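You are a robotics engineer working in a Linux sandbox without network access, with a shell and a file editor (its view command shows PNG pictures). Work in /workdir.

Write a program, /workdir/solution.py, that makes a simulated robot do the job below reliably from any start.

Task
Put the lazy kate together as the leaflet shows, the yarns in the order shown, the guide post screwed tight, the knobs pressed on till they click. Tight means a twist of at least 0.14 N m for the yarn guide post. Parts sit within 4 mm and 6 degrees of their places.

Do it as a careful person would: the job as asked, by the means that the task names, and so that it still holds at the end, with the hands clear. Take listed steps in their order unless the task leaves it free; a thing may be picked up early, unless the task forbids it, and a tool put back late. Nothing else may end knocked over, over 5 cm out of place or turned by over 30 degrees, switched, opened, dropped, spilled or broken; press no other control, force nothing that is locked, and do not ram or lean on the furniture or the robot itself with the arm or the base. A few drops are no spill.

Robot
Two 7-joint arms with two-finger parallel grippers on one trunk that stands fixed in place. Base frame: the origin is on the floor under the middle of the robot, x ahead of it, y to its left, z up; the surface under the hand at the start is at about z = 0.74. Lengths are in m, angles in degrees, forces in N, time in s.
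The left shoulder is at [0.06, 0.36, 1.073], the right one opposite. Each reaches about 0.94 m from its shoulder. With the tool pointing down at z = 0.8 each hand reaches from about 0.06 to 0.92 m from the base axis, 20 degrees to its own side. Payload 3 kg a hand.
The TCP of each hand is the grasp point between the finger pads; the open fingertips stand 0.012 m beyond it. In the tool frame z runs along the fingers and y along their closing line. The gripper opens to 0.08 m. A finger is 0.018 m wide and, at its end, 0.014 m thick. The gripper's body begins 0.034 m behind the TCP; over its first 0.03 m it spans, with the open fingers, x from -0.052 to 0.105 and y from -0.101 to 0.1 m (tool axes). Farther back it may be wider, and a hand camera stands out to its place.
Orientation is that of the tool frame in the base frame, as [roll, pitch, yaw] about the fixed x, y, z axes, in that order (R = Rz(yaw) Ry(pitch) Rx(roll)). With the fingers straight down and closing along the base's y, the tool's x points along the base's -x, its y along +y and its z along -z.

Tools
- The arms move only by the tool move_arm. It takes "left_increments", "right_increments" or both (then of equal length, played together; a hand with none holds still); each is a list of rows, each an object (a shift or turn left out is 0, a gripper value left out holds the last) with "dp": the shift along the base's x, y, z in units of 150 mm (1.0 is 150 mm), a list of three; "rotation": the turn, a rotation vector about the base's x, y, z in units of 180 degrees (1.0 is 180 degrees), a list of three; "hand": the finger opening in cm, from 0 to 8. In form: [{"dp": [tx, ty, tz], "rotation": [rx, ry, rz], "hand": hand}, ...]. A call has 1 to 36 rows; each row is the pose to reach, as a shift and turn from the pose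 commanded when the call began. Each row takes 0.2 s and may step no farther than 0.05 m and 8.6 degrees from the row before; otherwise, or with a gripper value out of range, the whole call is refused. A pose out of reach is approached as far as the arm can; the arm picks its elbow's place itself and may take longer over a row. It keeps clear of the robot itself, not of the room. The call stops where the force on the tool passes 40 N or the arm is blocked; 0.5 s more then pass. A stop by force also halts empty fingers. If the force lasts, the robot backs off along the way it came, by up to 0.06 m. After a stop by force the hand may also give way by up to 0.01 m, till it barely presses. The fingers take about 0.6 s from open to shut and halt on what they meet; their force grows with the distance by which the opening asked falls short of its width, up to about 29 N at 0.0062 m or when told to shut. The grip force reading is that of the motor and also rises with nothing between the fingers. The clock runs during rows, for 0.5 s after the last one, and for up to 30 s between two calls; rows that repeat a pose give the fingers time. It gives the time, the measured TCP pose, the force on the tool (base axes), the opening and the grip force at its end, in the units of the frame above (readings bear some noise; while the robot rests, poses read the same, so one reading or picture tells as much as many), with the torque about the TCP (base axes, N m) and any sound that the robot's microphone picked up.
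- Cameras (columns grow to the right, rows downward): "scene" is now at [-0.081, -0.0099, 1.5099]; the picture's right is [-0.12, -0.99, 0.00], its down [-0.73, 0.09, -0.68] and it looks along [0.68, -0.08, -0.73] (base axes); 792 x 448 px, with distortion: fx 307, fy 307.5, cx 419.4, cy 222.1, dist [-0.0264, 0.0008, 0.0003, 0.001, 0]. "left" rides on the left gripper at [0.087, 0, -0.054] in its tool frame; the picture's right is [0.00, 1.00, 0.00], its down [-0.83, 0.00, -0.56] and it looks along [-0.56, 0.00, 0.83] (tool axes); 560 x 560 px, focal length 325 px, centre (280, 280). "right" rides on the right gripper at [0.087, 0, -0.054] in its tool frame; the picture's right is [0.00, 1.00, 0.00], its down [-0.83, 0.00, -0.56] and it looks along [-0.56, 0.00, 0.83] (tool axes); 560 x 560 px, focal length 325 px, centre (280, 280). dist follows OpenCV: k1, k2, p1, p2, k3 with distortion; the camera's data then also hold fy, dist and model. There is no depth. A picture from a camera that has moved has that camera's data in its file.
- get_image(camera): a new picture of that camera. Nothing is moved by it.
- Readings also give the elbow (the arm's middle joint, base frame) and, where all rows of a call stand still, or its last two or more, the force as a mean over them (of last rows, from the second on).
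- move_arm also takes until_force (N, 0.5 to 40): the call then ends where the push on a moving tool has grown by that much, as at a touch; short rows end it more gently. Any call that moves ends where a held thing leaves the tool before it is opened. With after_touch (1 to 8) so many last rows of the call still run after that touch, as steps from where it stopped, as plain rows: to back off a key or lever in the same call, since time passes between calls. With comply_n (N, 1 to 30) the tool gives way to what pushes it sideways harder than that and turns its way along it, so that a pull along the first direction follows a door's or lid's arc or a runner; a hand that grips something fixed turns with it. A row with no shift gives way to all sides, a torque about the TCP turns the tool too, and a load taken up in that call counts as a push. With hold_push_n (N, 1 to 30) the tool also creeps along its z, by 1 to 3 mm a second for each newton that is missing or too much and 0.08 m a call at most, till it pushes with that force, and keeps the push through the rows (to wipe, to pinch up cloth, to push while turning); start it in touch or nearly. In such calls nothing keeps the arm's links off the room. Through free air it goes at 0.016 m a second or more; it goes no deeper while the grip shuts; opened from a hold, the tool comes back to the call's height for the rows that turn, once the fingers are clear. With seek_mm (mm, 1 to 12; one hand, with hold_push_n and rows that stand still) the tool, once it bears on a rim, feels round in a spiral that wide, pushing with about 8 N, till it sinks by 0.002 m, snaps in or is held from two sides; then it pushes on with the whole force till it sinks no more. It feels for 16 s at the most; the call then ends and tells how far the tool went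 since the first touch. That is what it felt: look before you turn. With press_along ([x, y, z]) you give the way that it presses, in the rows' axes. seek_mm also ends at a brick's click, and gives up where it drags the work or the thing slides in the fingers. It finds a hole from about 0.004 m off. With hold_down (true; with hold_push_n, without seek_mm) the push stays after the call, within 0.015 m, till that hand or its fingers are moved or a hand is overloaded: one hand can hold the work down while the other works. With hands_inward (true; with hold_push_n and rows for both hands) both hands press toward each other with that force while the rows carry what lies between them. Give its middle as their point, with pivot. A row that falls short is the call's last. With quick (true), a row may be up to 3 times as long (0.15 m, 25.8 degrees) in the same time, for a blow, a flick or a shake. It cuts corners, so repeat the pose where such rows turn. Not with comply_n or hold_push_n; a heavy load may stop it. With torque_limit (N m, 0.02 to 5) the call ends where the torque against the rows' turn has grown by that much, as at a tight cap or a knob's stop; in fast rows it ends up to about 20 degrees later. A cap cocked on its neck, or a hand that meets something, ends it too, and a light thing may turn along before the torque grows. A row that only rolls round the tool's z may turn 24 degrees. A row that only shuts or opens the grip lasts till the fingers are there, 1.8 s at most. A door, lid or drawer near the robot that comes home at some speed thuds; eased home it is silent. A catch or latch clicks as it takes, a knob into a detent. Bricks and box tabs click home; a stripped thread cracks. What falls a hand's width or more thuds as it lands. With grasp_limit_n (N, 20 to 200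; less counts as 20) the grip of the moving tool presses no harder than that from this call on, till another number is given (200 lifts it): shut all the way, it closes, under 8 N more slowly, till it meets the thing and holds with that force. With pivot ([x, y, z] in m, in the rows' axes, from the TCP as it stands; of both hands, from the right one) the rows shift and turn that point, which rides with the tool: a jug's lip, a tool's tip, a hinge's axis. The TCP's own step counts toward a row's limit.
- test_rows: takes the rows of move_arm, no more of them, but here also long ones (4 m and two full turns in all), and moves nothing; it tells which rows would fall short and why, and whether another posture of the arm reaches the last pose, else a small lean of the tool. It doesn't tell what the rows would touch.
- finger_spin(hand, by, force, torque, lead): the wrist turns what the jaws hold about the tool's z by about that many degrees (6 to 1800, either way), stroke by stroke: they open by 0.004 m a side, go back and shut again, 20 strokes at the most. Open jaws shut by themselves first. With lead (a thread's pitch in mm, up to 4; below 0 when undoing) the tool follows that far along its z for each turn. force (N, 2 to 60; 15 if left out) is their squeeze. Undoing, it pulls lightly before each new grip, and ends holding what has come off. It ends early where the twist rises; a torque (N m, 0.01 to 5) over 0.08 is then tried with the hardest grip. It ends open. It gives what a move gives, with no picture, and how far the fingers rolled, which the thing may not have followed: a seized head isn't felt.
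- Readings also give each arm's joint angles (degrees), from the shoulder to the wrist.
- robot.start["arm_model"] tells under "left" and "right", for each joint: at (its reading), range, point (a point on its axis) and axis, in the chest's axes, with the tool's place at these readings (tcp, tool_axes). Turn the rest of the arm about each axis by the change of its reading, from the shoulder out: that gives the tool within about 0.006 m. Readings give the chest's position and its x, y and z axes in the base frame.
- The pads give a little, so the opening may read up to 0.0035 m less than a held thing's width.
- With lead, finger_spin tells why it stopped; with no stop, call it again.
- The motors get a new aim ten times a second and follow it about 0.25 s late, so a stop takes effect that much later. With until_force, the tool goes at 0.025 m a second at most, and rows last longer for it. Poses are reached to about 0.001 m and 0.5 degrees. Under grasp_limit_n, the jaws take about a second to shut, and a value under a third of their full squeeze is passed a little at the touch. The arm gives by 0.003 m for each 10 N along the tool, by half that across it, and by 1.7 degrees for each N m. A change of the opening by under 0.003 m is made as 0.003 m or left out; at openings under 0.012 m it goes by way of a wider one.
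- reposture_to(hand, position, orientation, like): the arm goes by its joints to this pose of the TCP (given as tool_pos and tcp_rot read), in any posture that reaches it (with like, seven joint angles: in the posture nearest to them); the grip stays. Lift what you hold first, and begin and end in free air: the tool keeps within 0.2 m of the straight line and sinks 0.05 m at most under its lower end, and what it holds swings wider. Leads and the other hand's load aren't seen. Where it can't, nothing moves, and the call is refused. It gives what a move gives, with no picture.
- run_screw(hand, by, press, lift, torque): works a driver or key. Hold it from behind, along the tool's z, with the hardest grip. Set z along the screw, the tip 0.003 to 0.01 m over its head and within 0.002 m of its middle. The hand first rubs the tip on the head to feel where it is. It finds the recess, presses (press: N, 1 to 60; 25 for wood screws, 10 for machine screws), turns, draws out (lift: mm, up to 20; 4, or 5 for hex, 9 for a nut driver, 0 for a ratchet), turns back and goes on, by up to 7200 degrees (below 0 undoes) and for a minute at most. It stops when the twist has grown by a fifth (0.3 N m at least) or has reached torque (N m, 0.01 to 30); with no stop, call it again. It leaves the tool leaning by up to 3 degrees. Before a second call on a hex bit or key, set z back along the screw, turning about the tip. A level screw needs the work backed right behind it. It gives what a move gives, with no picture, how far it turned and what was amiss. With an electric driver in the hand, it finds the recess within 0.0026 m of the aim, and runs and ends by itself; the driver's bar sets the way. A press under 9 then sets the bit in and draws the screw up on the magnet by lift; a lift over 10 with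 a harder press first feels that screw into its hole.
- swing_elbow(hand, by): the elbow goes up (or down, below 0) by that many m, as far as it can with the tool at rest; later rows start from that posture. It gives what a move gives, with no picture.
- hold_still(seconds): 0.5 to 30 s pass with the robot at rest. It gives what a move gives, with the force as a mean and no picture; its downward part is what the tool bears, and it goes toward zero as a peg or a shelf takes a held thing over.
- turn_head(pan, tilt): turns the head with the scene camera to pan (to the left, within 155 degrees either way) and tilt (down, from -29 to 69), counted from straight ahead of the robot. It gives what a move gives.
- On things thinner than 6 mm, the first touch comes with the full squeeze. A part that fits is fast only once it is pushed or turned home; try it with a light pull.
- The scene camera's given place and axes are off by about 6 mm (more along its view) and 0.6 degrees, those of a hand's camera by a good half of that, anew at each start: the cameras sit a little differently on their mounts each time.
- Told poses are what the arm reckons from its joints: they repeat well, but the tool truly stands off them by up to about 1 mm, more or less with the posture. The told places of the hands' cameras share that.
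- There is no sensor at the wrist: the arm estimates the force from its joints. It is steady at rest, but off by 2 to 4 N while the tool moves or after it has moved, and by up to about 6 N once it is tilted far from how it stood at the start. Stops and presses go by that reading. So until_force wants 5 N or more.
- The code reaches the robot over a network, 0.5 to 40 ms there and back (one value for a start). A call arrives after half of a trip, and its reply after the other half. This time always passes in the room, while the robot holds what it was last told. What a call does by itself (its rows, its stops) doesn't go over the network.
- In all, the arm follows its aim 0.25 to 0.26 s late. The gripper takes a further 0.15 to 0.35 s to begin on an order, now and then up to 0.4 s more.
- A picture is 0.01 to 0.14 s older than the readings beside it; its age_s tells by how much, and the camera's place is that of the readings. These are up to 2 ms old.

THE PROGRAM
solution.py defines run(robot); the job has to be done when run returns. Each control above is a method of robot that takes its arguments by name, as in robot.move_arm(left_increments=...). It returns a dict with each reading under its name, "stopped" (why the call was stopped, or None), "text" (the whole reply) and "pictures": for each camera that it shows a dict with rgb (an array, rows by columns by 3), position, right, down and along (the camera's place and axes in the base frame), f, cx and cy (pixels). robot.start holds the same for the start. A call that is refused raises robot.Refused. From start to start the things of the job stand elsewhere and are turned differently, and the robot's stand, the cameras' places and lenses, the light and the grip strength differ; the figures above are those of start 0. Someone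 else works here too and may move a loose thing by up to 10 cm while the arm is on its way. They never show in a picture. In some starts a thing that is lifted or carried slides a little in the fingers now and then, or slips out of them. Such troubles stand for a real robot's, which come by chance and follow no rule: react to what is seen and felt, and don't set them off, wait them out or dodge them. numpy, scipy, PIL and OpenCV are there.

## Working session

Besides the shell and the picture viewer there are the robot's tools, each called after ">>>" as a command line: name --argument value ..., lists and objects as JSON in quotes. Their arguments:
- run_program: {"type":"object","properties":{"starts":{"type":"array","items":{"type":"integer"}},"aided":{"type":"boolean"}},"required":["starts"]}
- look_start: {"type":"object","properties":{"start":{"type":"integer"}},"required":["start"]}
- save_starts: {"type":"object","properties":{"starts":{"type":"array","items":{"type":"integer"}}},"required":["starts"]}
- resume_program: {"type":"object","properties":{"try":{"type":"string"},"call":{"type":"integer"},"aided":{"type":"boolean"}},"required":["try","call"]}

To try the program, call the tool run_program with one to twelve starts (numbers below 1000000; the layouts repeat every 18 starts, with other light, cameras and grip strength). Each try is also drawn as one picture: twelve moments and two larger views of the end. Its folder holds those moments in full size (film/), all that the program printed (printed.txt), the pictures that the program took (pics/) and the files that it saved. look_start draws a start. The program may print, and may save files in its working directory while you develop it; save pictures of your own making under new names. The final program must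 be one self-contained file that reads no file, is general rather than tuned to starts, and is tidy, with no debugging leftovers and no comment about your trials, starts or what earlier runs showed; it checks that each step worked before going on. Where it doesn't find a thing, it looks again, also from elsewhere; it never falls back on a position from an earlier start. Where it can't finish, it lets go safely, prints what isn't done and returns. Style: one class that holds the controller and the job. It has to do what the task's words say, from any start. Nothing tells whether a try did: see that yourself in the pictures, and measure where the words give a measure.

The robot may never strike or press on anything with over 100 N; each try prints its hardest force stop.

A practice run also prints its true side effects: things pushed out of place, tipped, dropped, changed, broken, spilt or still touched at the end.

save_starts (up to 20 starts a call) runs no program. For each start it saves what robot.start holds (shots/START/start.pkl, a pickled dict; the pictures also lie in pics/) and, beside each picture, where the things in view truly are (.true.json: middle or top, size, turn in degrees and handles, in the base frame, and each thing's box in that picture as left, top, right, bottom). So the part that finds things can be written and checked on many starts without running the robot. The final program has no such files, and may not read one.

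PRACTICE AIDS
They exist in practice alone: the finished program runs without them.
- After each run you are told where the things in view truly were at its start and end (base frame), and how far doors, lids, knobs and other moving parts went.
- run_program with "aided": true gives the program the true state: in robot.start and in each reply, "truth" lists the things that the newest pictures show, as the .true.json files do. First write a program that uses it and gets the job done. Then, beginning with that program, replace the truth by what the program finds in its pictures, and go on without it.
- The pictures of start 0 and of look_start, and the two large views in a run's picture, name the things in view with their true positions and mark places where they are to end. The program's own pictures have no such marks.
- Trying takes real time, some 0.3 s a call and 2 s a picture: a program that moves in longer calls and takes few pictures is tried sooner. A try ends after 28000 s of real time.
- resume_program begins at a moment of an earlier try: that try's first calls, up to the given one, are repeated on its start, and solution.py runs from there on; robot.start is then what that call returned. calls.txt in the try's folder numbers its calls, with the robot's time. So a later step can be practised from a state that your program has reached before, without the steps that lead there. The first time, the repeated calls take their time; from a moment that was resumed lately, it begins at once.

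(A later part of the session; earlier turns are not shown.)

>>> run_program --starts '[227,225,206,207,217,220,226,216,1026,234,235,236]' --aided true

```text
start 227: the program ran to its end; ended at 306 s after 146 calls; force stops 0; side effects: none; picture: runs/058_start227/film.png
truly, at the start (base frame, m): steel spindle middle [0.685, 0.095, 0.814], turned -90.0 degrees; cork brake pad middle [0.462, 0.103, 0.752], turned 93.0 degrees; red yarn bobbin middle [0.423, -0.274, 0.785], turned -168.0 degrees; steel spindle middle [0.685, 0.15, 0.814], turned -90.0 degrees; cork brake pad middle [0.613, 0.256, 0.752], turned -127.0 degrees; white yarn bobbin middle [0.455, -0.099, 0.788], turned -175.0 degrees; steel spindle middle [0.685, 0.205, 0.814], turned -90.0 degrees; cork brake pad middle [0.731, 0.276, 0.752], turned 110.0 degrees; blue yarn bobbin middle [0.463, -0.385, 0.788], turned 49.0 degrees; end knob middle [0.747, 0.144, 0.759], turned -35.0 degrees; end knob middle [0.549, 0.165, 0.759], turned 123.0 degrees; end knob middle [0.449, 0.011, 0.759], turned -80.0 degrees; yarn guide post middle [0.463, -0.464, 0.761], turned 29.0 degrees; kate base middle [0.575, -0.12, 0.77], turned -90.0 degrees; grey work board middle [0.595, -0.12, 0.757], turned -90.0 degrees; lazy kate leaflet middle [0.888, -0.12, 0.873], turned -92.0 degrees
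truly, at the end (base frame, m): steel spindle middle [0.685, 0.095, 0.814], turned -90.0 degrees; cork brake pad middle [0.462, 0.103, 0.752], turned 93.0 degrees; red yarn bobbin middle [0.423, -0.274, 0.785], turned -168.0 degrees; steel spindle middle [0.685, 0.15, 0.814], turned -90.0 degrees; cork brake pad middle [0.613, 0.256, 0.752], turned -127.0 degrees; white yarn bobbin middle [0.455, -0.099, 0.788], turned -175.0 degrees; steel spindle middle [0.685, 0.205, 0.814], turned -90.0 degrees; cork brake pad middle [0.731, 0.276, 0.752], turned 110.0 degrees; blue yarn bobbin middle [0.463, -0.385, 0.788], turned 49.0 degrees; end knob middle [0.747, 0.144, 0.759], turned -35.0 degrees; end knob middle [0.549, 0.165, 0.759], turned 123.0 degrees; end knob middle [0.449, 0.011, 0.759], turned -80.0 degrees; yarn guide post middle [0.527, -0.12, 0.816], turned -61.0 degrees
                                                                                                                                                                                                                                                                                                                                                                                                                                                                                                                                                                                                                                                                                                                                                                                                                                                                                                                                                                                                                                                                                                                                                                                                                                                                                                                                                                                                                                                                                                                                                                  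                                                                                                                                                                                                                                                                                                                                                                                                                                                                                                                                                                                                                                                                                                                                                                                                                                                                                                                                                                                
120(+0,F1)120 120(-29,F3)91 122(-24,F1)119 T0.54

start 225: the program ran to its end; ended at 324 s after 162 calls; force stops 0; side effects: none; picture: runs/058_start225/film.png
truly, at the start (base frame, m): steel spindle middle [0.685, 0.195, 0.814], turned -90.0 degrees; cork brake pad middle [0.503, 0.244, 0.752], turned -47.0 degrees; red yarn bobbin middle [0.459, -0.112, 0.788], turned 176.0 degrees; steel spindle middle [0.685, 0.25, 0.814], turned -90.0 degrees; cork brake pad middle [0.748, 0.209, 0.752], turned -166.0 degrees; white yarn bobbin middle [0.451, -0.216, 0.788], turned 72.0 degrees; steel spindle middle [0.685, 0.305, 0.814], turned -90.0 degrees; cork brake pad middle [0.641, 0.345, 0.752], turned -113.0 degrees; blue yarn bobbin middle [0.722, -0.258, 0.788], turned 32.0 degrees; end knob middle [0.453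, 0.402, 0.752], turned 1.0 degrees; end knob middle [0.419, 0.021, 0.752], turned -92.0 degrees; end knob middle [0.454, 0.155, 0.759], turned 123.0 degrees; yarn guide post middle [0.516, -0.323, 0.761], turned -51.0 degrees; kate base middle [0.575, -0.02, 0.77], turned -90.0 degrees; grey work board middle [0.595, -0.02, 0.757], turned -90.0 degrees; lazy kate leaflet middle [0.879, -0.042, 0.873], turned -90.0 degrees
truly, at the end (base frame, m): steel spindle middle [0.685, 0.195, 0.814], turned -90.0 degrees; cork brake pad middle [0.503, 0.244, 0.752], turned -47.0 degrees; red yarn bobbin middle [0.459, -0.112, 0.788], turned 176.0 degrees; steel spindle middle [0.685, 0.25, 0.814], turned -90.0 degrees; cork brake pad middle [0.748, 0.209, 0.752], turned -166.0 degrees; white yarn bobbin middle [0.451, -0.216, 0.788], turned 72.0 degrees; steel spindle middle [0.685, 0.305, 0.814], turned -90.0 degrees; cork brake pad middle [0.641, 0.345, 0.752], turned -113.0 degrees; blue yarn bobbin middle [0.722, -0.258, 0.788], turned 32.0 degrees; end knob middle [0.453, 0.402, 0.752], turned 1.0 degrees; end knob middle [0.419, 0.021, 0.752], turned -92.0 degrees; end knob middle [0.454, 0.155, 0.759], turned 123.0 degrees; yarn guide post middle [0.527, -0.02, 0.816], turned 90.0 degrees
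                                                                                                                                                                                                                                                                                                                                                                                                                                                                                                                                                                                                                                                                                                                                                                                                                                                                                                                                                                                                                                                                                                                                                                                                                                                                                                                                                                                                                                                                                                                                                                                                                                                                                                                                                                                                                                                                                                                                                                                                                                                                                                                                                                                                                                                                                                                                                                                                                                                                                                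                                                  
84(+20,F-0)104 104(-29,F2)75 90(-24,F-1)90 T0.31

start 206: the program ran to its end; ended at 400 s after 191 calls; force stops 0; side effects: none; picture: runs/058_start206/film.png
truly, at the start (base frame, m): steel spindle middle [0.685, 0.195, 0.814], turned -90.0 degrees; cork brake pad middle [0.461, 0.017, 0.752], turned 0.0 degrees; red yarn bobbin middle [0.664, -0.25, 0.788], turned 121.0 degrees; steel spindle middle [0.685, 0.25, 0.814], turned -90.0 degrees; cork brake pad middle [0.511, 0.244, 0.752], turned -100.0 degrees; white yarn bobbin middle [0.479, -0.26, 0.788], turned 132.0 degrees; steel spindle middle [0.685, 0.305, 0.814], turned -90.0 degrees; cork brake pad middle [0.594, 0.37, 0.752], turned -133.0 degrees; blue yarn bobbin middle [0.698, -0.437, 0.785], turned 40.0 degrees; end knob middle [0.728, 0.223, 0.759], turned 66.0 degrees; end knob middle [0.508, 0.182, 0.759], turned 119.0 degrees; end knob middle [0.513, 0.371, 0.759], turned 149.0 degrees; yarn guide post middle [0.539, -0.35, 0.761], turned 161.0 degrees; kate base middle [0.575, -0.02, 0.77], turned -90.0 degrees; grey work board middle [0.595, -0.02, 0.757], turned -90.0 degrees; lazy kate leaflet middle [0.884, -0.001, 0.873], turned -89.0 degrees
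truly, at the end (base frame, m): steel spindle middle [0.685, 0.195, 0.814], turned -90.0 degrees; cork brake pad middle [0.461, 0.017, 0.752], turned 0.0 degrees; red yarn bobbin middle [0.697, -0.202, 0.788], turned 153.0 degrees; steel spindle middle [0.685, 0.25, 0.814], turned -90.0 degrees; cork brake pad middle [0.511, 0.244, 0.752], turned -100.0 degrees; white yarn bobbin middle [0.479, -0.26, 0.788], turned 132.0 degrees; steel spindle middle [0.685, 0.305, 0.814], turned -90.0 degrees; cork brake pad middle [0.594, 0.37, 0.752], turned -133.0 degrees; blue yarn bobbin middle [0.698, -0.437, 0.785], turned 40.0 degrees; end knob middle [0.728, 0.223, 0.759], turned 66.0 degrees; end knob middle [0.508, 0.182, 0.759], turned 119.0 degrees; end knob middle [0.513, 0.371, 0.759], turned 149.0 degrees; yarn guide post middle [0.527, -0.02, 0.816], turned 89.0 degrees
                                                                                                                                                                                                                                                                                                                                                                                                                                                                                                                                                                                                                                                                                                                                                                                                                                                                                                                                                                                                                                                                                                                                                                                                                                                                                                                                                                                                                                                                                                                                                                        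                                                                                                                                                                                                                                                                                                                                                                                                                                                                                                                                                                                                                                                                                                                                                                                                                                                                                                                                                                           
95(+9,F-1)103 103(-29,F4)75 89(-24,F-0)89 T0.28

start 207: the program ran to its end; ended at 282 s after 141 calls; force stops 0; side effects: none; picture: runs/058_start207/film.png
truly, at the start (base frame, m): steel spindle middle [0.685, 0.195, 0.814], turned -90.0 degrees; cork brake pad middle [0.503, 0.244, 0.752], turned -47.0 degrees; red yarn bobbin middle [0.459, -0.112, 0.788], turned 176.0 degrees; steel spindle middle [0.685, 0.25, 0.814], turned -90.0 degrees; cork brake pad middle [0.748, 0.209, 0.752], turned -166.0 degrees; white yarn bobbin middle [0.451, -0.216, 0.788], turned 72.0 degrees; steel spindle middle [0.685, 0.305, 0.814], turned -90.0 degrees; cork brake pad middle [0.641, 0.345, 0.752], turned -113.0 degrees; blue yarn bobbin middle [0.722, -0.258, 0.788], turned 32.0 degrees; end knob middle [0.453, 0.402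, 0.752], turned 1.0 degrees; end knob middle [0.419, 0.021, 0.752], turned -92.0 degrees; end knob middle [0.454, 0.155, 0.759], turned 123.0 degrees; yarn guide post middle [0.516, -0.323, 0.761], turned -51.0 degrees; kate base middle [0.575, -0.02, 0.77], turned -90.0 degrees; grey work board middle [0.595, -0.02, 0.757], turned -90.0 degrees; lazy kate leaflet middle [0.879, -0.042, 0.873], turned -90.0 degrees
truly, at the end (base frame, m): steel spindle middle [0.685, 0.195, 0.814], turned -90.0 degrees; cork brake pad middle [0.503, 0.244, 0.752], turned -47.0 degrees; red yarn bobbin middle [0.459, -0.112, 0.788], turned 176.0 degrees; steel spindle middle [0.685, 0.25, 0.814], turned -90.0 degrees; cork brake pad middle [0.748, 0.209, 0.752], turned -166.0 degrees; white yarn bobbin middle [0.451, -0.216, 0.788], turned 72.0 degrees; steel spindle middle [0.685, 0.305, 0.814], turned -90.0 degrees; cork brake pad middle [0.641, 0.345, 0.752], turned -113.0 degrees; blue yarn bobbin middle [0.722, -0.258, 0.788], turned 32.0 degrees; end knob middle [0.453, 0.402, 0.752], turned 1.0 degrees; end knob middle [0.419, 0.021, 0.752], turned -92.0 degrees; end knob middle [0.454, 0.155, 0.759], turned 123.0 degrees; yarn guide post middle [0.527, -0.021, 0.816], turned 92.0 degrees
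                                                                                                                                                                                                                                                                                                                                                                                                                                                                                                                                                                                                                                                                                                                                                                                                                                                                                                                                                                                                                                                                                                                                                                                                                                                                                                                                                                                                                                                                                                                                                                                                                                                                                                                                                                                                                                                                                                                                                                                                                                                                                                                                                                                                                                                                                                                                                                                                                                                                                                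                                                    
92(+15,F-0)95 95(-29,F4)67 92(-24,F-2)92 T0.28

start 217: the program ran to its end; ended at 332 s after 169 calls; force stops 0; side effects: none; picture: runs/058_start217/film.png
truly, at the start (base frame, m): steel spindle middle [0.735, 0.195, 0.814], turned -90.0 degrees; cork brake pad middle [0.487, 0.149, 0.751], turned 168.0 degrees; red yarn bobbin middle [0.734, -0.26, 0.788], turned 135.0 degrees; steel spindle middle [0.735, 0.25, 0.814], turned -90.0 degrees; cork brake pad middle [0.795, 0.251, 0.752], turned 45.0 degrees; white yarn bobbin middle [0.753, -0.402, 0.788], turned -14.0 degrees; steel spindle middle [0.735, 0.305, 0.814], turned -90.0 degrees; cork brake pad middle [0.485, 0.227, 0.751], turned -137.0 degrees; blue yarn bobbin middle [0.5, -0.26, 0.788], turned -155.0 degrees; end knob middle [0.745, 0.345, 0.759], turned 60.0 degrees; end knob middle [0.519, 0.392, 0.755], turned 98.0 degrees; end knob middle [0.546, 0.186, 0.759], turned -160.0 degrees; yarn guide post middle [0.589, -0.403, 0.761], turned 120.0 degrees; kate base middle [0.625, -0.02, 0.77], turned -90.0 degrees; grey work board middle [0.645, -0.02, 0.757], turned -90.0 degrees; lazy kate leaflet middle [0.917, -0.022, 0.873], turned -89.0 degrees
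truly, at the end (base frame, m): steel spindle middle [0.735, 0.195, 0.814], turned -90.0 degrees; cork brake pad middle [0.486, 0.149, 0.751], turned 168.0 degrees; red yarn bobbin middle [0.734, -0.26, 0.788], turned 135.0 degrees; steel spindle middle [0.735, 0.25, 0.814], turned -90.0 degrees; cork brake pad middle [0.795, 0.251, 0.752], turned 45.0 degrees; white yarn bobbin middle [0.753, -0.402, 0.788], turned -14.0 degrees; steel spindle middle [0.735, 0.305, 0.814], turned -90.0 degrees; cork brake pad middle [0.485, 0.227, 0.751], turned -137.0 degrees; blue yarn bobbin middle [0.5, -0.26, 0.788], turned -155.0 degrees; end knob middle [0.745, 0.345, 0.759], turned 60.0 degrees; end knob middle [0.519, 0.392, 0.755], turned 98.0 degrees; end knob middle [0.546, 0.186, 0.759], turned -160.0 degrees; yarn guide post middle [0.577, -0.02, 0.816], turned -90.0 degrees
                                                                                                                                                                                                                                                                                                                                                                                                                                                                                                                                                                                                                                                                                                                                                                                                                                                                                                                                                                                                                                                                                                                                                                                                                                                                                                                                                                                                                                                                                                                                                                       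                                                                                                                                                                                                                                                                                                                                                                                                                                                                                                                                                                                                                                                                                                                                                                                                                                                                                                                                                                           
92(+13,F-1)105 105(-29,F2)76 94(-24,F-0)90 T0.43

start 220: the program ran to its end; ended at 643 s after 286 calls; force stops 0; side effects: none; picture: runs/058_start220/film.png
truly, at the start (base frame, m): steel spindle middle [0.685, 0.245, 0.814], turned -90.0 degrees; cork brake pad middle [0.512, 0.429, 0.752], turned 132.0 degrees; red yarn bobbin middle [0.586, -0.22, 0.788], turned -96.0 degrees; steel spindle middle [0.685, 0.3, 0.814], turned -90.0 degrees; cork brake pad middle [0.586, 0.376, 0.752], turned -85.0 degrees; white yarn bobbin middle [0.502, -0.177, 0.788], turned 28.0 degrees; steel spindle middle [0.685, 0.355, 0.814], turned -90.0 degrees; cork brake pad middle [0.504, 0.243, 0.752], turned -43.0 degrees; blue yarn bobbin middle [0.602, -0.298, 0.788], turned 1.0 degrees; end knob middle [0.725, 0.309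, 0.759], turned -111.0 degrees; end knob middle [0.738, 0.4, 0.759], turned 48.0 degrees; end knob middle [0.583, 0.232, 0.759], turned 137.0 degrees; yarn guide post middle [0.472, -0.282, 0.761], turned 121.0 degrees; kate base middle [0.575, 0.03, 0.77], turned -90.0 degrees; grey work board middle [0.595, 0.03, 0.757], turned -90.0 degrees
truly, at the end (base frame, m): steel spindle middle [0.685, 0.245, 0.814], turned -90.0 degrees; cork brake pad middle [0.512, 0.429, 0.752], turned 132.0 degrees; red yarn bobbin middle [0.665, -0.185, 0.788], turned -22.0 degrees; steel spindle middle [0.685, 0.3, 0.814], turned -90.0 degrees; cork brake pad middle [0.586, 0.376, 0.752], turned -85.0 degrees; white yarn bobbin middle [0.697, -0.084, 0.788], turned -11.0 degrees; steel spindle middle [0.685, 0.355, 0.814], turned -90.0 degrees; cork brake pad middle [0.504, 0.243, 0.752], turned -43.0 degrees; blue yarn bobbin middle [0.602, -0.298, 0.788], turned 1.0 degrees; end knob middle [0.738, 0.4, 0.759], turned 48.0 degrees; end knob middle [0.583, 0.232, 0.759], turned 137.0 degrees; yarn guide post middle [0.526, 0.03, 0.816], turned 90.0 degrees
                                                                                                                                                                                                                                                                                                                                                                                                                                                                                                                                                                                                                                                                                                                                                                                                                                                                                                                                                                                                                                                                                                                                                                                                                                                                             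                                                                                                                                                                                                                                                                                                                                                                                                                                                                                                                                                                                                                                                                                                                                                                                                                                                                                                                                                                                                                                                                                                                                                                                                                                                                       
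87(+17,F2)105 105(-29,F5)76 90(-24,F0)90 T0.44

start 226: the program ran to its end; ended at 284 s after 142 calls; force stops 0; side effects: none; picture: runs/058_start226/film.png
truly, at the start (base frame, m): steel spindle middle [0.685, 0.095, 0.814], turned -90.0 degrees; cork brake pad middle [0.444, -0.127, 0.752], turned 79.0 degrees; red yarn bobbin middle [0.727, -0.438, 0.788], turned 165.0 degrees; steel spindle middle [0.685, 0.15, 0.814], turned -90.0 degrees; cork brake pad middle [0.636, 0.192, 0.752], turned 148.0 degrees; white yarn bobbin middle [0.539, -0.325, 0.788], turned -153.0 degrees; steel spindle middle [0.685, 0.205, 0.814], turned -90.0 degrees; cork brake pad middle [0.656, 0.277, 0.752], turned 157.0 degrees; blue yarn bobbin middle [0.577, -0.487, 0.788], turned -7.0 degrees; end knob middle [0.495, 0.077, 0.759], turned -115.0 degrees; end knob middle [0.492, 0.192, 0.759], turned -16.0 degrees; end knob middle [0.547, 0.25, 0.759], turned 59.0 degrees; yarn guide post middle [0.455, -0.452, 0.761], turned -49.0 degrees; kate base middle [0.575, -0.12, 0.77], turned -90.0 degrees; lazy kate leaflet middle [0.871, -0.157, 0.873], turned -88.0 degrees; grey work board middle [0.595, -0.12, 0.757], turned -90.0 degrees
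truly, at the end (base frame, m): steel spindle middle [0.685, 0.095, 0.814], turned -90.0 degrees; cork brake pad middle [0.444, -0.127, 0.752], turned 79.0 degrees; red yarn bobbin middle [0.727, -0.438, 0.788], turned 165.0 degrees; steel spindle middle [0.685, 0.15, 0.814], turned -90.0 degrees; cork brake pad middle [0.636, 0.192, 0.752], turned 148.0 degrees; white yarn bobbin middle [0.539, -0.325, 0.788], turned -153.0 degrees; steel spindle middle [0.685, 0.205, 0.814], turned -90.0 degrees; cork brake pad middle [0.656, 0.277, 0.752], turned 157.0 degrees; blue yarn bobbin middle [0.577, -0.487, 0.788], turned -7.0 degrees; end knob middle [0.495, 0.077, 0.759], turned -115.0 degrees; end knob middle [0.492, 0.192, 0.759], turned -16.0 degrees; end knob middle [0.547, 0.25, 0.759], turned 59.0 degrees; yarn guide post middle [0.527, -0.12, 0.816], turned 91.0 degrees
                                                                                                                                                                                                                                                                                                                                                                                                                                                                                                                                                                                                                                                                                                                                                                                                                                                                                                                                                                                                                                                                                                                                                                                                                                                                                                                                                                                                                                                                                                                                                                     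                                                                                                                                                                                                                                                                                                                                                                                                                                                                                                                                                                                                                                                                                                                                                                                                                                                                                                                                                                              
90(+15,F1)105 105(-29,F4)77 93(-24,F-0)91 T0.38

start 216: the program ran to its end; ended at 315 s after 148 calls; force stops 0; side effects: none; picture: runs/058_start216/film.png
truly, at the start (base frame, m): steel spindle middle [0.785, 0.195, 0.814], turned -90.0 degrees; cork brake pad middle [0.547, 0.089, 0.752], turned -137.0 degrees; red yarn bobbin middle [0.571, -0.241, 0.788], turned 52.0 degrees; steel spindle middle [0.785, 0.25, 0.814], turned -90.0 degrees; cork brake pad middle [0.86, 0.357, 0.75], turned -106.0 degrees; white yarn bobbin middle [0.846, -0.372, 0.788], turned 47.0 degrees; steel spindle middle [0.785, 0.305, 0.814], turned -90.0 degrees; cork brake pad middle [0.853, 0.258, 0.752], turned 64.0 degrees; blue yarn bobbin middle [0.849, -0.28, 0.788], turned 111.0 degrees; end knob middle [0.685, 0.196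, 0.759], turned 93.0 degrees; end knob middle [0.553, 0.147, 0.759], turned -41.0 degrees; end knob middle [0.753, 0.37, 0.759], turned -6.0 degrees; yarn guide post middle [0.641, -0.378, 0.761], turned 161.0 degrees; kate base middle [0.675, -0.02, 0.77], turned -90.0 degrees; grey work board middle [0.695, -0.02, 0.757], turned -90.0 degrees
truly, at the end (base frame, m): steel spindle middle [0.785, 0.195, 0.814], turned -90.0 degrees; cork brake pad middle [0.547, 0.089, 0.752], turned -137.0 degrees; red yarn bobbin middle [0.571, -0.241, 0.788], turned 52.0 degrees; steel spindle middle [0.785, 0.25, 0.814], turned -90.0 degrees; cork brake pad middle [0.86, 0.357, 0.75], turned -106.0 degrees; white yarn bobbin middle [0.846, -0.372, 0.788], turned 47.0 degrees; steel spindle middle [0.785, 0.305, 0.814], turned -90.0 degrees; cork brake pad middle [0.853, 0.258, 0.752], turned 64.0 degrees; blue yarn bobbin middle [0.849, -0.28, 0.788], turned 111.0 degrees; end knob middle [0.685, 0.196, 0.759], turned 93.0 degrees; end knob middle [0.553, 0.147, 0.759], turned -41.0 degrees; end knob middle [0.753, 0.37, 0.759], turned -6.0 degrees; yarn guide post middle [0.627, -0.02, 0.816], turned 90.0 degrees
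                                                                                                                                                                                                                                                                                                                                                                                                                                                                                                                                                                                                                                                                                                                                                                                                                                                                                                                                                                                                                                                                                                                                                                                                                                                                                                                                                                                                                                                                                                                                                                                                                                                                                                                                                                                                                                                                                                                                                                                                                                                                                                                                                                                                                                                                                                                                                                                                                                                                                                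                                                    
90(+15,F2)105 105(-29,F3)76 95(-24,F0)90 T0.51

start 1026: the program ran to its end; ended at 334 s after 161 calls; force stops 0; side effects: none; picture: runs/058_start1026/film.png
truly, at the start (base frame, m): steel spindle middle [0.785, 0.195, 0.814], turned -90.0 degrees; cork brake pad middle [0.547, 0.089, 0.752], turned -137.0 degrees; red yarn bobbin middle [0.571, -0.241, 0.788], turned 52.0 degrees; steel spindle middle [0.785, 0.25, 0.814], turned -90.0 degrees; cork brake pad middle [0.86, 0.357, 0.75], turned -106.0 degrees; white yarn bobbin middle [0.846, -0.372, 0.788], turned 47.0 degrees; steel spindle middle [0.785, 0.305, 0.814], turned -90.0 degrees; cork brake pad middle [0.853, 0.258, 0.752], turned 64.0 degrees; blue yarn bobbin middle [0.849, -0.28, 0.788], turned 111.0 degrees; end knob middle [0.685, 0.196, 0.759], turned 93.0 degrees; end knob middle [0.553, 0.147, 0.759], turned -41.0 degrees; end knob middle [0.753, 0.37, 0.759], turned -6.0 degrees; yarn guide post middle [0.641, -0.378, 0.761], turned 161.0 degrees; kate base middle [0.675, -0.02, 0.77], turned -90.0 degrees; grey work board middle [0.695, -0.02, 0.757], turned -90.0 degrees
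truly, at the end (base frame, m): steel spindle middle [0.785, 0.195, 0.814], turned -90.0 degrees; cork brake pad middle [0.547, 0.089, 0.752], turned -137.0 degrees; red yarn bobbin middle [0.571, -0.241, 0.788], turned 52.0 degrees; steel spindle middle [0.785, 0.25, 0.814], turned -90.0 degrees; cork brake pad middle [0.86, 0.357, 0.75], turned -106.0 degrees; white yarn bobbin middle [0.846, -0.372, 0.788], turned 47.0 degrees; steel spindle middle [0.785, 0.305, 0.814], turned -90.0 degrees; cork brake pad middle [0.853, 0.258, 0.752], turned 64.0 degrees; blue yarn bobbin middle [0.849, -0.28, 0.788], turned 111.0 degrees; end knob middle [0.685, 0.196, 0.759], turned 93.0 degrees; end knob middle [0.553, 0.147, 0.759], turned -41.0 degrees; end knob middle [0.753, 0.37, 0.759], turned -6.0 degrees; yarn guide post middle [0.627, -0.02, 0.816], turned 91.0 degrees
                                                                                                                                                                                                                                                                                                                                                                                                                                                                                                                                                                                                                                                                                                                                                                                                                                                                                                                                                                                                                                                                                                                                                                                                                                                                                                                                                                                                                                                                                                                                                                           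                                                                                                                                                                                                                                                                                                                                                                                                                                                                                                                                                                                                                                                                                                                                                                                                                                                                                                                                                                         
90(+15,F1)105 105(-29,F4)77 91(-24,F1)91 T0.29

start 234: the program ran to its end; ended at 310 s after 150 calls; force stops 0; side effects: none; picture: runs/058_start234/film.png
truly, at the start (base frame, m): steel spindle middle [0.785, 0.195, 0.814], turned -90.0 degrees; cork brake pad middle [0.547, 0.089, 0.752], turned -137.0 degrees; red yarn bobbin middle [0.571, -0.241, 0.788], turned 52.0 degrees; steel spindle middle [0.785, 0.25, 0.814], turned -90.0 degrees; cork brake pad middle [0.86, 0.357, 0.75], turned -106.0 degrees; white yarn bobbin middle [0.846, -0.372, 0.788], turned 47.0 degrees; steel spindle middle [0.785, 0.305, 0.814], turned -90.0 degrees; cork brake pad middle [0.853, 0.258, 0.752], turned 64.0 degrees; blue yarn bobbin middle [0.849, -0.28, 0.788], turned 111.0 degrees; end knob middle [0.685, 0.196, 0.759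], turned 93.0 degrees; end knob middle [0.553, 0.147, 0.759], turned -41.0 degrees; end knob middle [0.753, 0.37, 0.759], turned -6.0 degrees; yarn guide post middle [0.641, -0.378, 0.761], turned 161.0 degrees; kate base middle [0.675, -0.02, 0.77], turned -90.0 degrees; grey work board middle [0.695, -0.02, 0.757], turned -90.0 degrees
truly, at the end (base frame, m): steel spindle middle [0.785, 0.195, 0.814], turned -90.0 degrees; cork brake pad middle [0.547, 0.089, 0.752], turned -137.0 degrees; red yarn bobbin middle [0.571, -0.241, 0.788], turned 52.0 degrees; steel spindle middle [0.785, 0.25, 0.814], turned -90.0 degrees; cork brake pad middle [0.86, 0.357, 0.75], turned -106.0 degrees; white yarn bobbin middle [0.846, -0.372, 0.788], turned 47.0 degrees; steel spindle middle [0.785, 0.305, 0.814], turned -90.0 degrees; cork brake pad middle [0.853, 0.258, 0.752], turned 64.0 degrees; blue yarn bobbin middle [0.849, -0.28, 0.788], turned 111.0 degrees; end knob middle [0.685, 0.196, 0.759], turned 93.0 degrees; end knob middle [0.553, 0.147, 0.759], turned -41.0 degrees; end knob middle [0.753, 0.37, 0.759], turned -6.0 degrees; yarn guide post middle [0.627, -0.02, 0.816], turned 91.0 degrees
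                                                                                                                                                                                                                                                                                                                                                                                                                                                                                                                                                                                                                                                                                                                                                                                                                                                                                                                                                                                                                                                                                                                                                                                                                                                                                                                                                                                                                                                                                                                                                                                                                                                                                                                                                                                                                                                                                                                                                                                                                                                                                                                                                                                                                                                                                                                                                                                                                                                                                                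                                                   
92(+13,F-0)106 106(-29,F4)77 91(-24,F0)91 T0.31

start 235: the program ran to its end; ended at 316 s after 166 calls; force stops 0; side effects: none; picture: runs/058_start235/film.png
truly, at the start (base frame, m): steel spindle middle [0.735, 0.195, 0.814], turned -90.0 degrees; cork brake pad middle [0.487, 0.149, 0.751], turned 168.0 degrees; red yarn bobbin middle [0.734, -0.26, 0.788], turned 135.0 degrees; steel spindle middle [0.735, 0.25, 0.814], turned -90.0 degrees; cork brake pad middle [0.795, 0.251, 0.752], turned 45.0 degrees; white yarn bobbin middle [0.753, -0.402, 0.788], turned -14.0 degrees; steel spindle middle [0.735, 0.305, 0.814], turned -90.0 degrees; cork brake pad middle [0.485, 0.227, 0.751], turned -137.0 degrees; blue yarn bobbin middle [0.5, -0.26, 0.788], turned -155.0 degrees; end knob middle [0.745, 0.345, 0.759], turned 60.0 degrees; end knob middle [0.519, 0.391, 0.755], turned 98.0 degrees; end knob middle [0.546, 0.186, 0.759], turned -160.0 degrees; yarn guide post middle [0.589, -0.403, 0.761], turned 120.0 degrees; kate base middle [0.625, -0.02, 0.77], turned -90.0 degrees; grey work board middle [0.645, -0.02, 0.757], turned -90.0 degrees
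truly, at the end (base frame, m): steel spindle middle [0.735, 0.195, 0.814], turned -90.0 degrees; cork brake pad middle [0.487, 0.149, 0.751], turned 168.0 degrees; red yarn bobbin middle [0.734, -0.26, 0.788], turned 135.0 degrees; steel spindle middle [0.735, 0.25, 0.814], turned -90.0 degrees; cork brake pad middle [0.795, 0.251, 0.752], turned 45.0 degrees; white yarn bobbin middle [0.753, -0.402, 0.788], turned -14.0 degrees; steel spindle middle [0.735, 0.305, 0.814], turned -90.0 degrees; cork brake pad middle [0.485, 0.227, 0.751], turned -137.0 degrees; blue yarn bobbin middle [0.5, -0.26, 0.788], turned -155.0 degrees; end knob middle [0.745, 0.345, 0.759], turned 60.0 degrees; end knob middle [0.519, 0.392, 0.755], turned 98.0 degrees; end knob middle [0.546, 0.186, 0.759], turned -160.0 degrees; yarn guide post middle [0.577, -0.02, 0.816], turned -89.0 degrees
                                                                                                                                                                                                                                                                                                                                                                                                                                                                                                                                                                                                                                                                                                                                                                                                                                                                                                                                                                                                                                                                                                                                                                                                                                                                                                                                                                                                                                                                                                                                                                       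                                                                                                                                                                                                                                                                                                                                                                                                                                                                                                                                                                                                                                                                                                                                                                                                                                                                                                                                                                             
92(+12,F-3)94 94(-29,F2)66 92(-24,F-2)91 T0.28

start 236: the program ran to its end; ended at 302 s after 146 calls; force stops 0; side effects: none; picture: runs/058_start236/film.png
truly, at the start (base frame, m): steel spindle middle [0.685, 0.245, 0.814], turned -90.0 degrees; cork brake pad middle [0.516, 0.44, 0.75], turned -21.0 degrees; red yarn bobbin middle [0.444, -0.077, 0.788], turned 69.0 degrees; steel spindle middle [0.685, 0.3, 0.814], turned -90.0 degrees; cork brake pad middle [0.74, 0.355, 0.752], turned -62.0 degrees; white yarn bobbin middle [0.449, -0.223, 0.788], turned 151.0 degrees; steel spindle middle [0.685, 0.355, 0.814], turned -90.0 degrees; cork brake pad middle [0.668, 0.409, 0.752], turned -76.0 degrees; blue yarn bobbin middle [0.669, -0.383, 0.786], turned 0.0 degrees; end knob middle [0.474, 0.219,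 0.759], turned -52.0 degrees; end knob middle [0.592, 0.295, 0.759], turned 102.0 degrees; end knob middle [0.445, 0.082, 0.759], turned 156.0 degrees; yarn guide post middle [0.485, -0.361, 0.761], turned -31.0 degrees; kate base middle [0.575, 0.03, 0.77], turned -90.0 degrees; grey work board middle [0.595, 0.03, 0.757], turned -90.0 degrees
truly, at the end (base frame, m): steel spindle middle [0.685, 0.245, 0.814], turned -90.0 degrees; cork brake pad middle [0.516, 0.44, 0.75], turned -21.0 degrees; red yarn bobbin middle [0.444, -0.077, 0.788], turned 69.0 degrees; steel spindle middle [0.685, 0.3, 0.814], turned -90.0 degrees; cork brake pad middle [0.74, 0.355, 0.752], turned -62.0 degrees; white yarn bobbin middle [0.449, -0.223, 0.788], turned 151.0 degrees; steel spindle middle [0.685, 0.355, 0.814], turned -90.0 degrees; cork brake pad middle [0.668, 0.409, 0.752], turned -76.0 degrees; blue yarn bobbin middle [0.669, -0.383, 0.786], turned 0.0 degrees; end knob middle [0.474, 0.219, 0.759], turned -52.0 degrees; end knob middle [0.592, 0.295, 0.759], turned 102.0 degrees; end knob middle [0.445, 0.082, 0.759], turned 156.0 degrees; yarn guide post middle [0.527, 0.03, 0.816], turned 91.0 degrees
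                                                                                                                                                                                                                                                                                                                                                                                                                                                                                                                                                                                                                                                                                                                                                                                                                                                                                                                                                                                                                                                                                                                                                                                                                                                                                                                                                                                                                                                                                                                                                                                                                                                                                                                                                                                                                                                                                                                                                                                                                                                                                                                                                                                                                                                                                                                                                                                                                                                                                                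                                                   
91(+15,F0)106 106(-29,F5)77 95(-24,F-0)91 T0.40
```

```bash
cd /workdir; grep -n "^def grasp_plans" -A95 src/e_plan.py; grep -v "^ *$" runs/058_start227/printed.txt | grep -v "spot\|  base" | cut -c1-170 | sed -n '16,30p'
```

```text
377:def grasp_plans(scene, hand, part, slants, as_ball=False):
378-    """Ways to take a part with the fingers at these angles to its axis, or to the vertical."""
379-    shape = part.shape
380-    top, lying = surface(part)[:, 2].max(), abs(part.R[2, 2]) < 0.5
381-    thin = lying and shape is SPINDLE
382-
383-    def cost_with(plan, gap):
384-        for shallower in MM * np.arange(12 if thin else 9 if lying else 7):
385-            tool = shifted(plan.tool, -shallower * plan.tool.R[:, 2])
386-            space = room(scene, tool, gap)
387-            if space > 0:
388-                plan.poses, plan.gap = [clear_above(tool, top), tool], gap
389-                plan.held = placed(shape, relative(tool, plan.frame), part.yarn)
390-                if min(room(scene, p, gap) for p in sweep(hand, tool, plan.poses[0])) > 0:
391-                    return shallower / (4 * MM) + crowding(space)
392-            elif -1 < space < -6 * MM:
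393-                break
394-        return np.inf
395-
396-    def further_cost(plan):
397-        if not wrist_is_clear(scene, hand, plan.tool):
398-            return np.inf
399-        cost = cost_with(plan, opening_for(shape))
400-        return cost if cost < np.inf else 3.0 + cost_with(plan, shape.width + 8 * MM)
401-
402-    plans = []
403-    ends = (0, 180) if shape.reversible and lying else (0,)
404-    lower = np.array([0, 15, 45, 65, -15, -25] if thin else [0]) * MM
405-    for end, slant, spin in product(ends, slants, np.arange(0, 360, 7.5 if lying else 15)):
406-        frame = pose(part.p, part.R @ turn("x", end))
407-        axis = UP if as_ball else frame.R[:, 2]
408-        axes = turn_onto(UP, axis) @ attitude(heading(axis) + spin, slant)
409-        tilt, roll = angle_between(axes[:, 2], -UP), abs(axes[2, 1])
410-        along = shape.grip[1] + (shape.grip[0] - shape.grip[1]) * np.cos(np.radians(slant))
411-        for down in lower if tilt < 50 and roll < (0.52 if lying else 0.3) else ():
412-            tool = pose(part.p + axis * (along - down - shape.length / 2), axes)
413-            cost = (angle_between(axes[:, 2], -frame.R[:, 2]) / 15 + (tilt / 35) ** 2
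414-                    + 4.0 * roll + 10.0 * max(roll - 0.3, 0.0) + 30.0 * abs(down))
415-            plans.append(Record(cost=cost + strain(hand, tool) + effort(hand, tool), tool=tool,
416-                                frame=frame))
417-    return best_first(by_cost(plans), further_cost)
418-
419-
420-def followed_by(grasps, next_plans):
421-    """Those grasps after which there is a way to go on."""
422-    onward = {}
423-
424-    def further_cost(plan):
425-        grip = (*np.round(plan.held.R[:, 2], 2), *np.round(plan.held.p / (10 * MM)))
426-        if grip not in onward:
427-            onward[grip] = min([p.cost for p in islice(next_plans(plan.held), 1)] + [np.inf])
428-        return onward[grip]
429-
430-    return best_first(grasps, further_cost)
431-
432-
433-def direct_plans(scene, hand, part, seat):
434-    """Grasps from which this hand can put a part straight into its seat."""
435-    slants = [s for s in (0, 10, -10, 18, -18, 24, -24, 30, -30, 46, -46, 62, 66, 75, 82)
436-              if abs(s) < part.shape.slant - 3]
437-    others = without(scene, part)
438-    return followed_by(grasp_plans(scene, hand, part, slants),
439-                       lambda held: insert_plans(others, hand, held, seat))
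440-
441-
442-def staging_plans(scene, hands, hand, held, seat):
443-    """Ways to set a part down so that it is better placed for being taken again."""
444-    def onward(plan, taker):
445-        later = without(scene, None, plan.after)
446-        if plan.lean < held.shape.slant + 30:
447-            return direct_plans(later, taker, plan.after, seat)
448-        return grasp_plans(later, taker, plan.after, (plan.lean - 28, plan.lean - 25))
449-
450-    verdicts = {}
451-    goal = to_world(scene.base, seat.middle)
452-    for plan in rest_plans(scene, hand, held, free_spots(scene, held.shape), goal):
453-        key = (*plan.spot, *np.round(plan.after.R[:, 2], 1))
454-        if key not in verdicts:
455-            verdicts[key] = any(any(onward(plan, taker)) for taker in hands)
456-        if verdicts[key]:
457-            yield plan
458-
459-
460-def aside_plans(scene, hand, held, blocked):
461-    """Ways to set a part down on the board, well away from a point where it was in the way."""
462-    spots = [spot for spot in free_spots(scene, held.shape)
463-             if spot[2] < scene.board.p[2] + MM and np.linalg.norm(spot - blocked) > 0.17]
464-    return rest_plans(scene, hand, held, spots, hand.tool.p)
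465-
466-
467-def indirect_plans(scene, hand, part, set_down_plans):
468-    """Grasps from which this hand can set a part down again."""
469-    slants = [0, 10, -10, 20, -20, 30, -30, -44, 62, 65, 72, 90, -90, 152, 156, -134]
470-    grasps = grasp_plans(scene, hand, part, slants)
471-    if part.shape is KNOB and part.R[2, 2] < 0.97:
472-        grasps = chain(grasps, grasp_plans(scene, hand, part, range(-28, 29, 4), as_ball=True))
[116|22]   lower: left [0.3, -0.3, 2.4] F [1.4, 0.1, 0.5] att [119.0, -43.0, 2.0] right el1
[119|22] SET DOWN guide post [0.5253, -0.1509, 0.8048] ax[0.0, 0.0, 1.0] s0.00/0.00 yNone err[-0.7, -0.9, -27.2] T1
[122|22]   TRUTH moved yarn guide post [0.526, -0.152, 0.815] T 0 yaw -151.0
[125|24]   refit 2 guide post [0.526, -0.1511, 0.8048] ax[-0.0, 0.0, 1.0] s0.44/0.68 yNone err[-0.1, 0.9, -0.2] T0 lead 1.44
[131|25]   lower: left [-0.4, -1.0, -0.4] F [-0.7, 1.0, 0.8] att [15.0, 0.0, 0.0] right el4
[135|26]   held s0.58 [-0.8, 0.8, 14.9] d [-0.0, 0.8, -1.3] slant -0.4 (was 0.0) roll 0.7 err[0.9, 1.4, -0.1] T1 TRUE[0.4, -0.2, 4.8] T1
[135|26] PICKED guide post right gap 0.026
[141|26]   lower: left [0.1, -0.2, -0.4] F [-0.4, 1.5, -0.1] att [105.0, -1.0, 1.0] right el0
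[143|28]   held s0.50 [-0.0, -0.2, 15.0] d [0.7, -1.0, 0.1] slant -0.4 (was -0.4) roll 1.0 err[0.1, 0.6, 0.0] T1 TRUE[0.5, 0.3, 5.0] T1
[149|28]    ! ['stopped in row 16 (right hand): the force on the tool changed by as much as was asked; the commanded pose now '] [0.5268, -0.1194, 0.8245] F [-0.3, 1.5, 2
[149|28]   lower: left [-0.7, 0.2, 3.6] F [-0.3, 1.5, 2.1] att [105.0, -0.0, 1.0] right el0
[158|30]   exam ('guide post [0.5275, -0.119, 0.8091] ax[-0.01, 0.01, 1.0] s0.48/0.59 yNone err[0.4, 1.1, -0.9] T0', [-0.2, 0.4, 3.3])
[163|30]   lower: left [0.2, 0.2, -0.3] F [-1.2, 1.5, 0.8] att [72.0, -0.0, -0.0] right el1
[235|30]    ! ['fingers rolled: 1060.0'] [0.5265, -0.1203, 0.8209] F [-0.2, 1.9, -0.7] gap 0.0403
[288|30]    ! ['fingers rolled: 354.0', 'stopped: the twist at the wrist rose to the torque asked for'] [0.5268, -0.1202, 0.82] F [-0.6, 1.0, 0.6] gap 0.04
```

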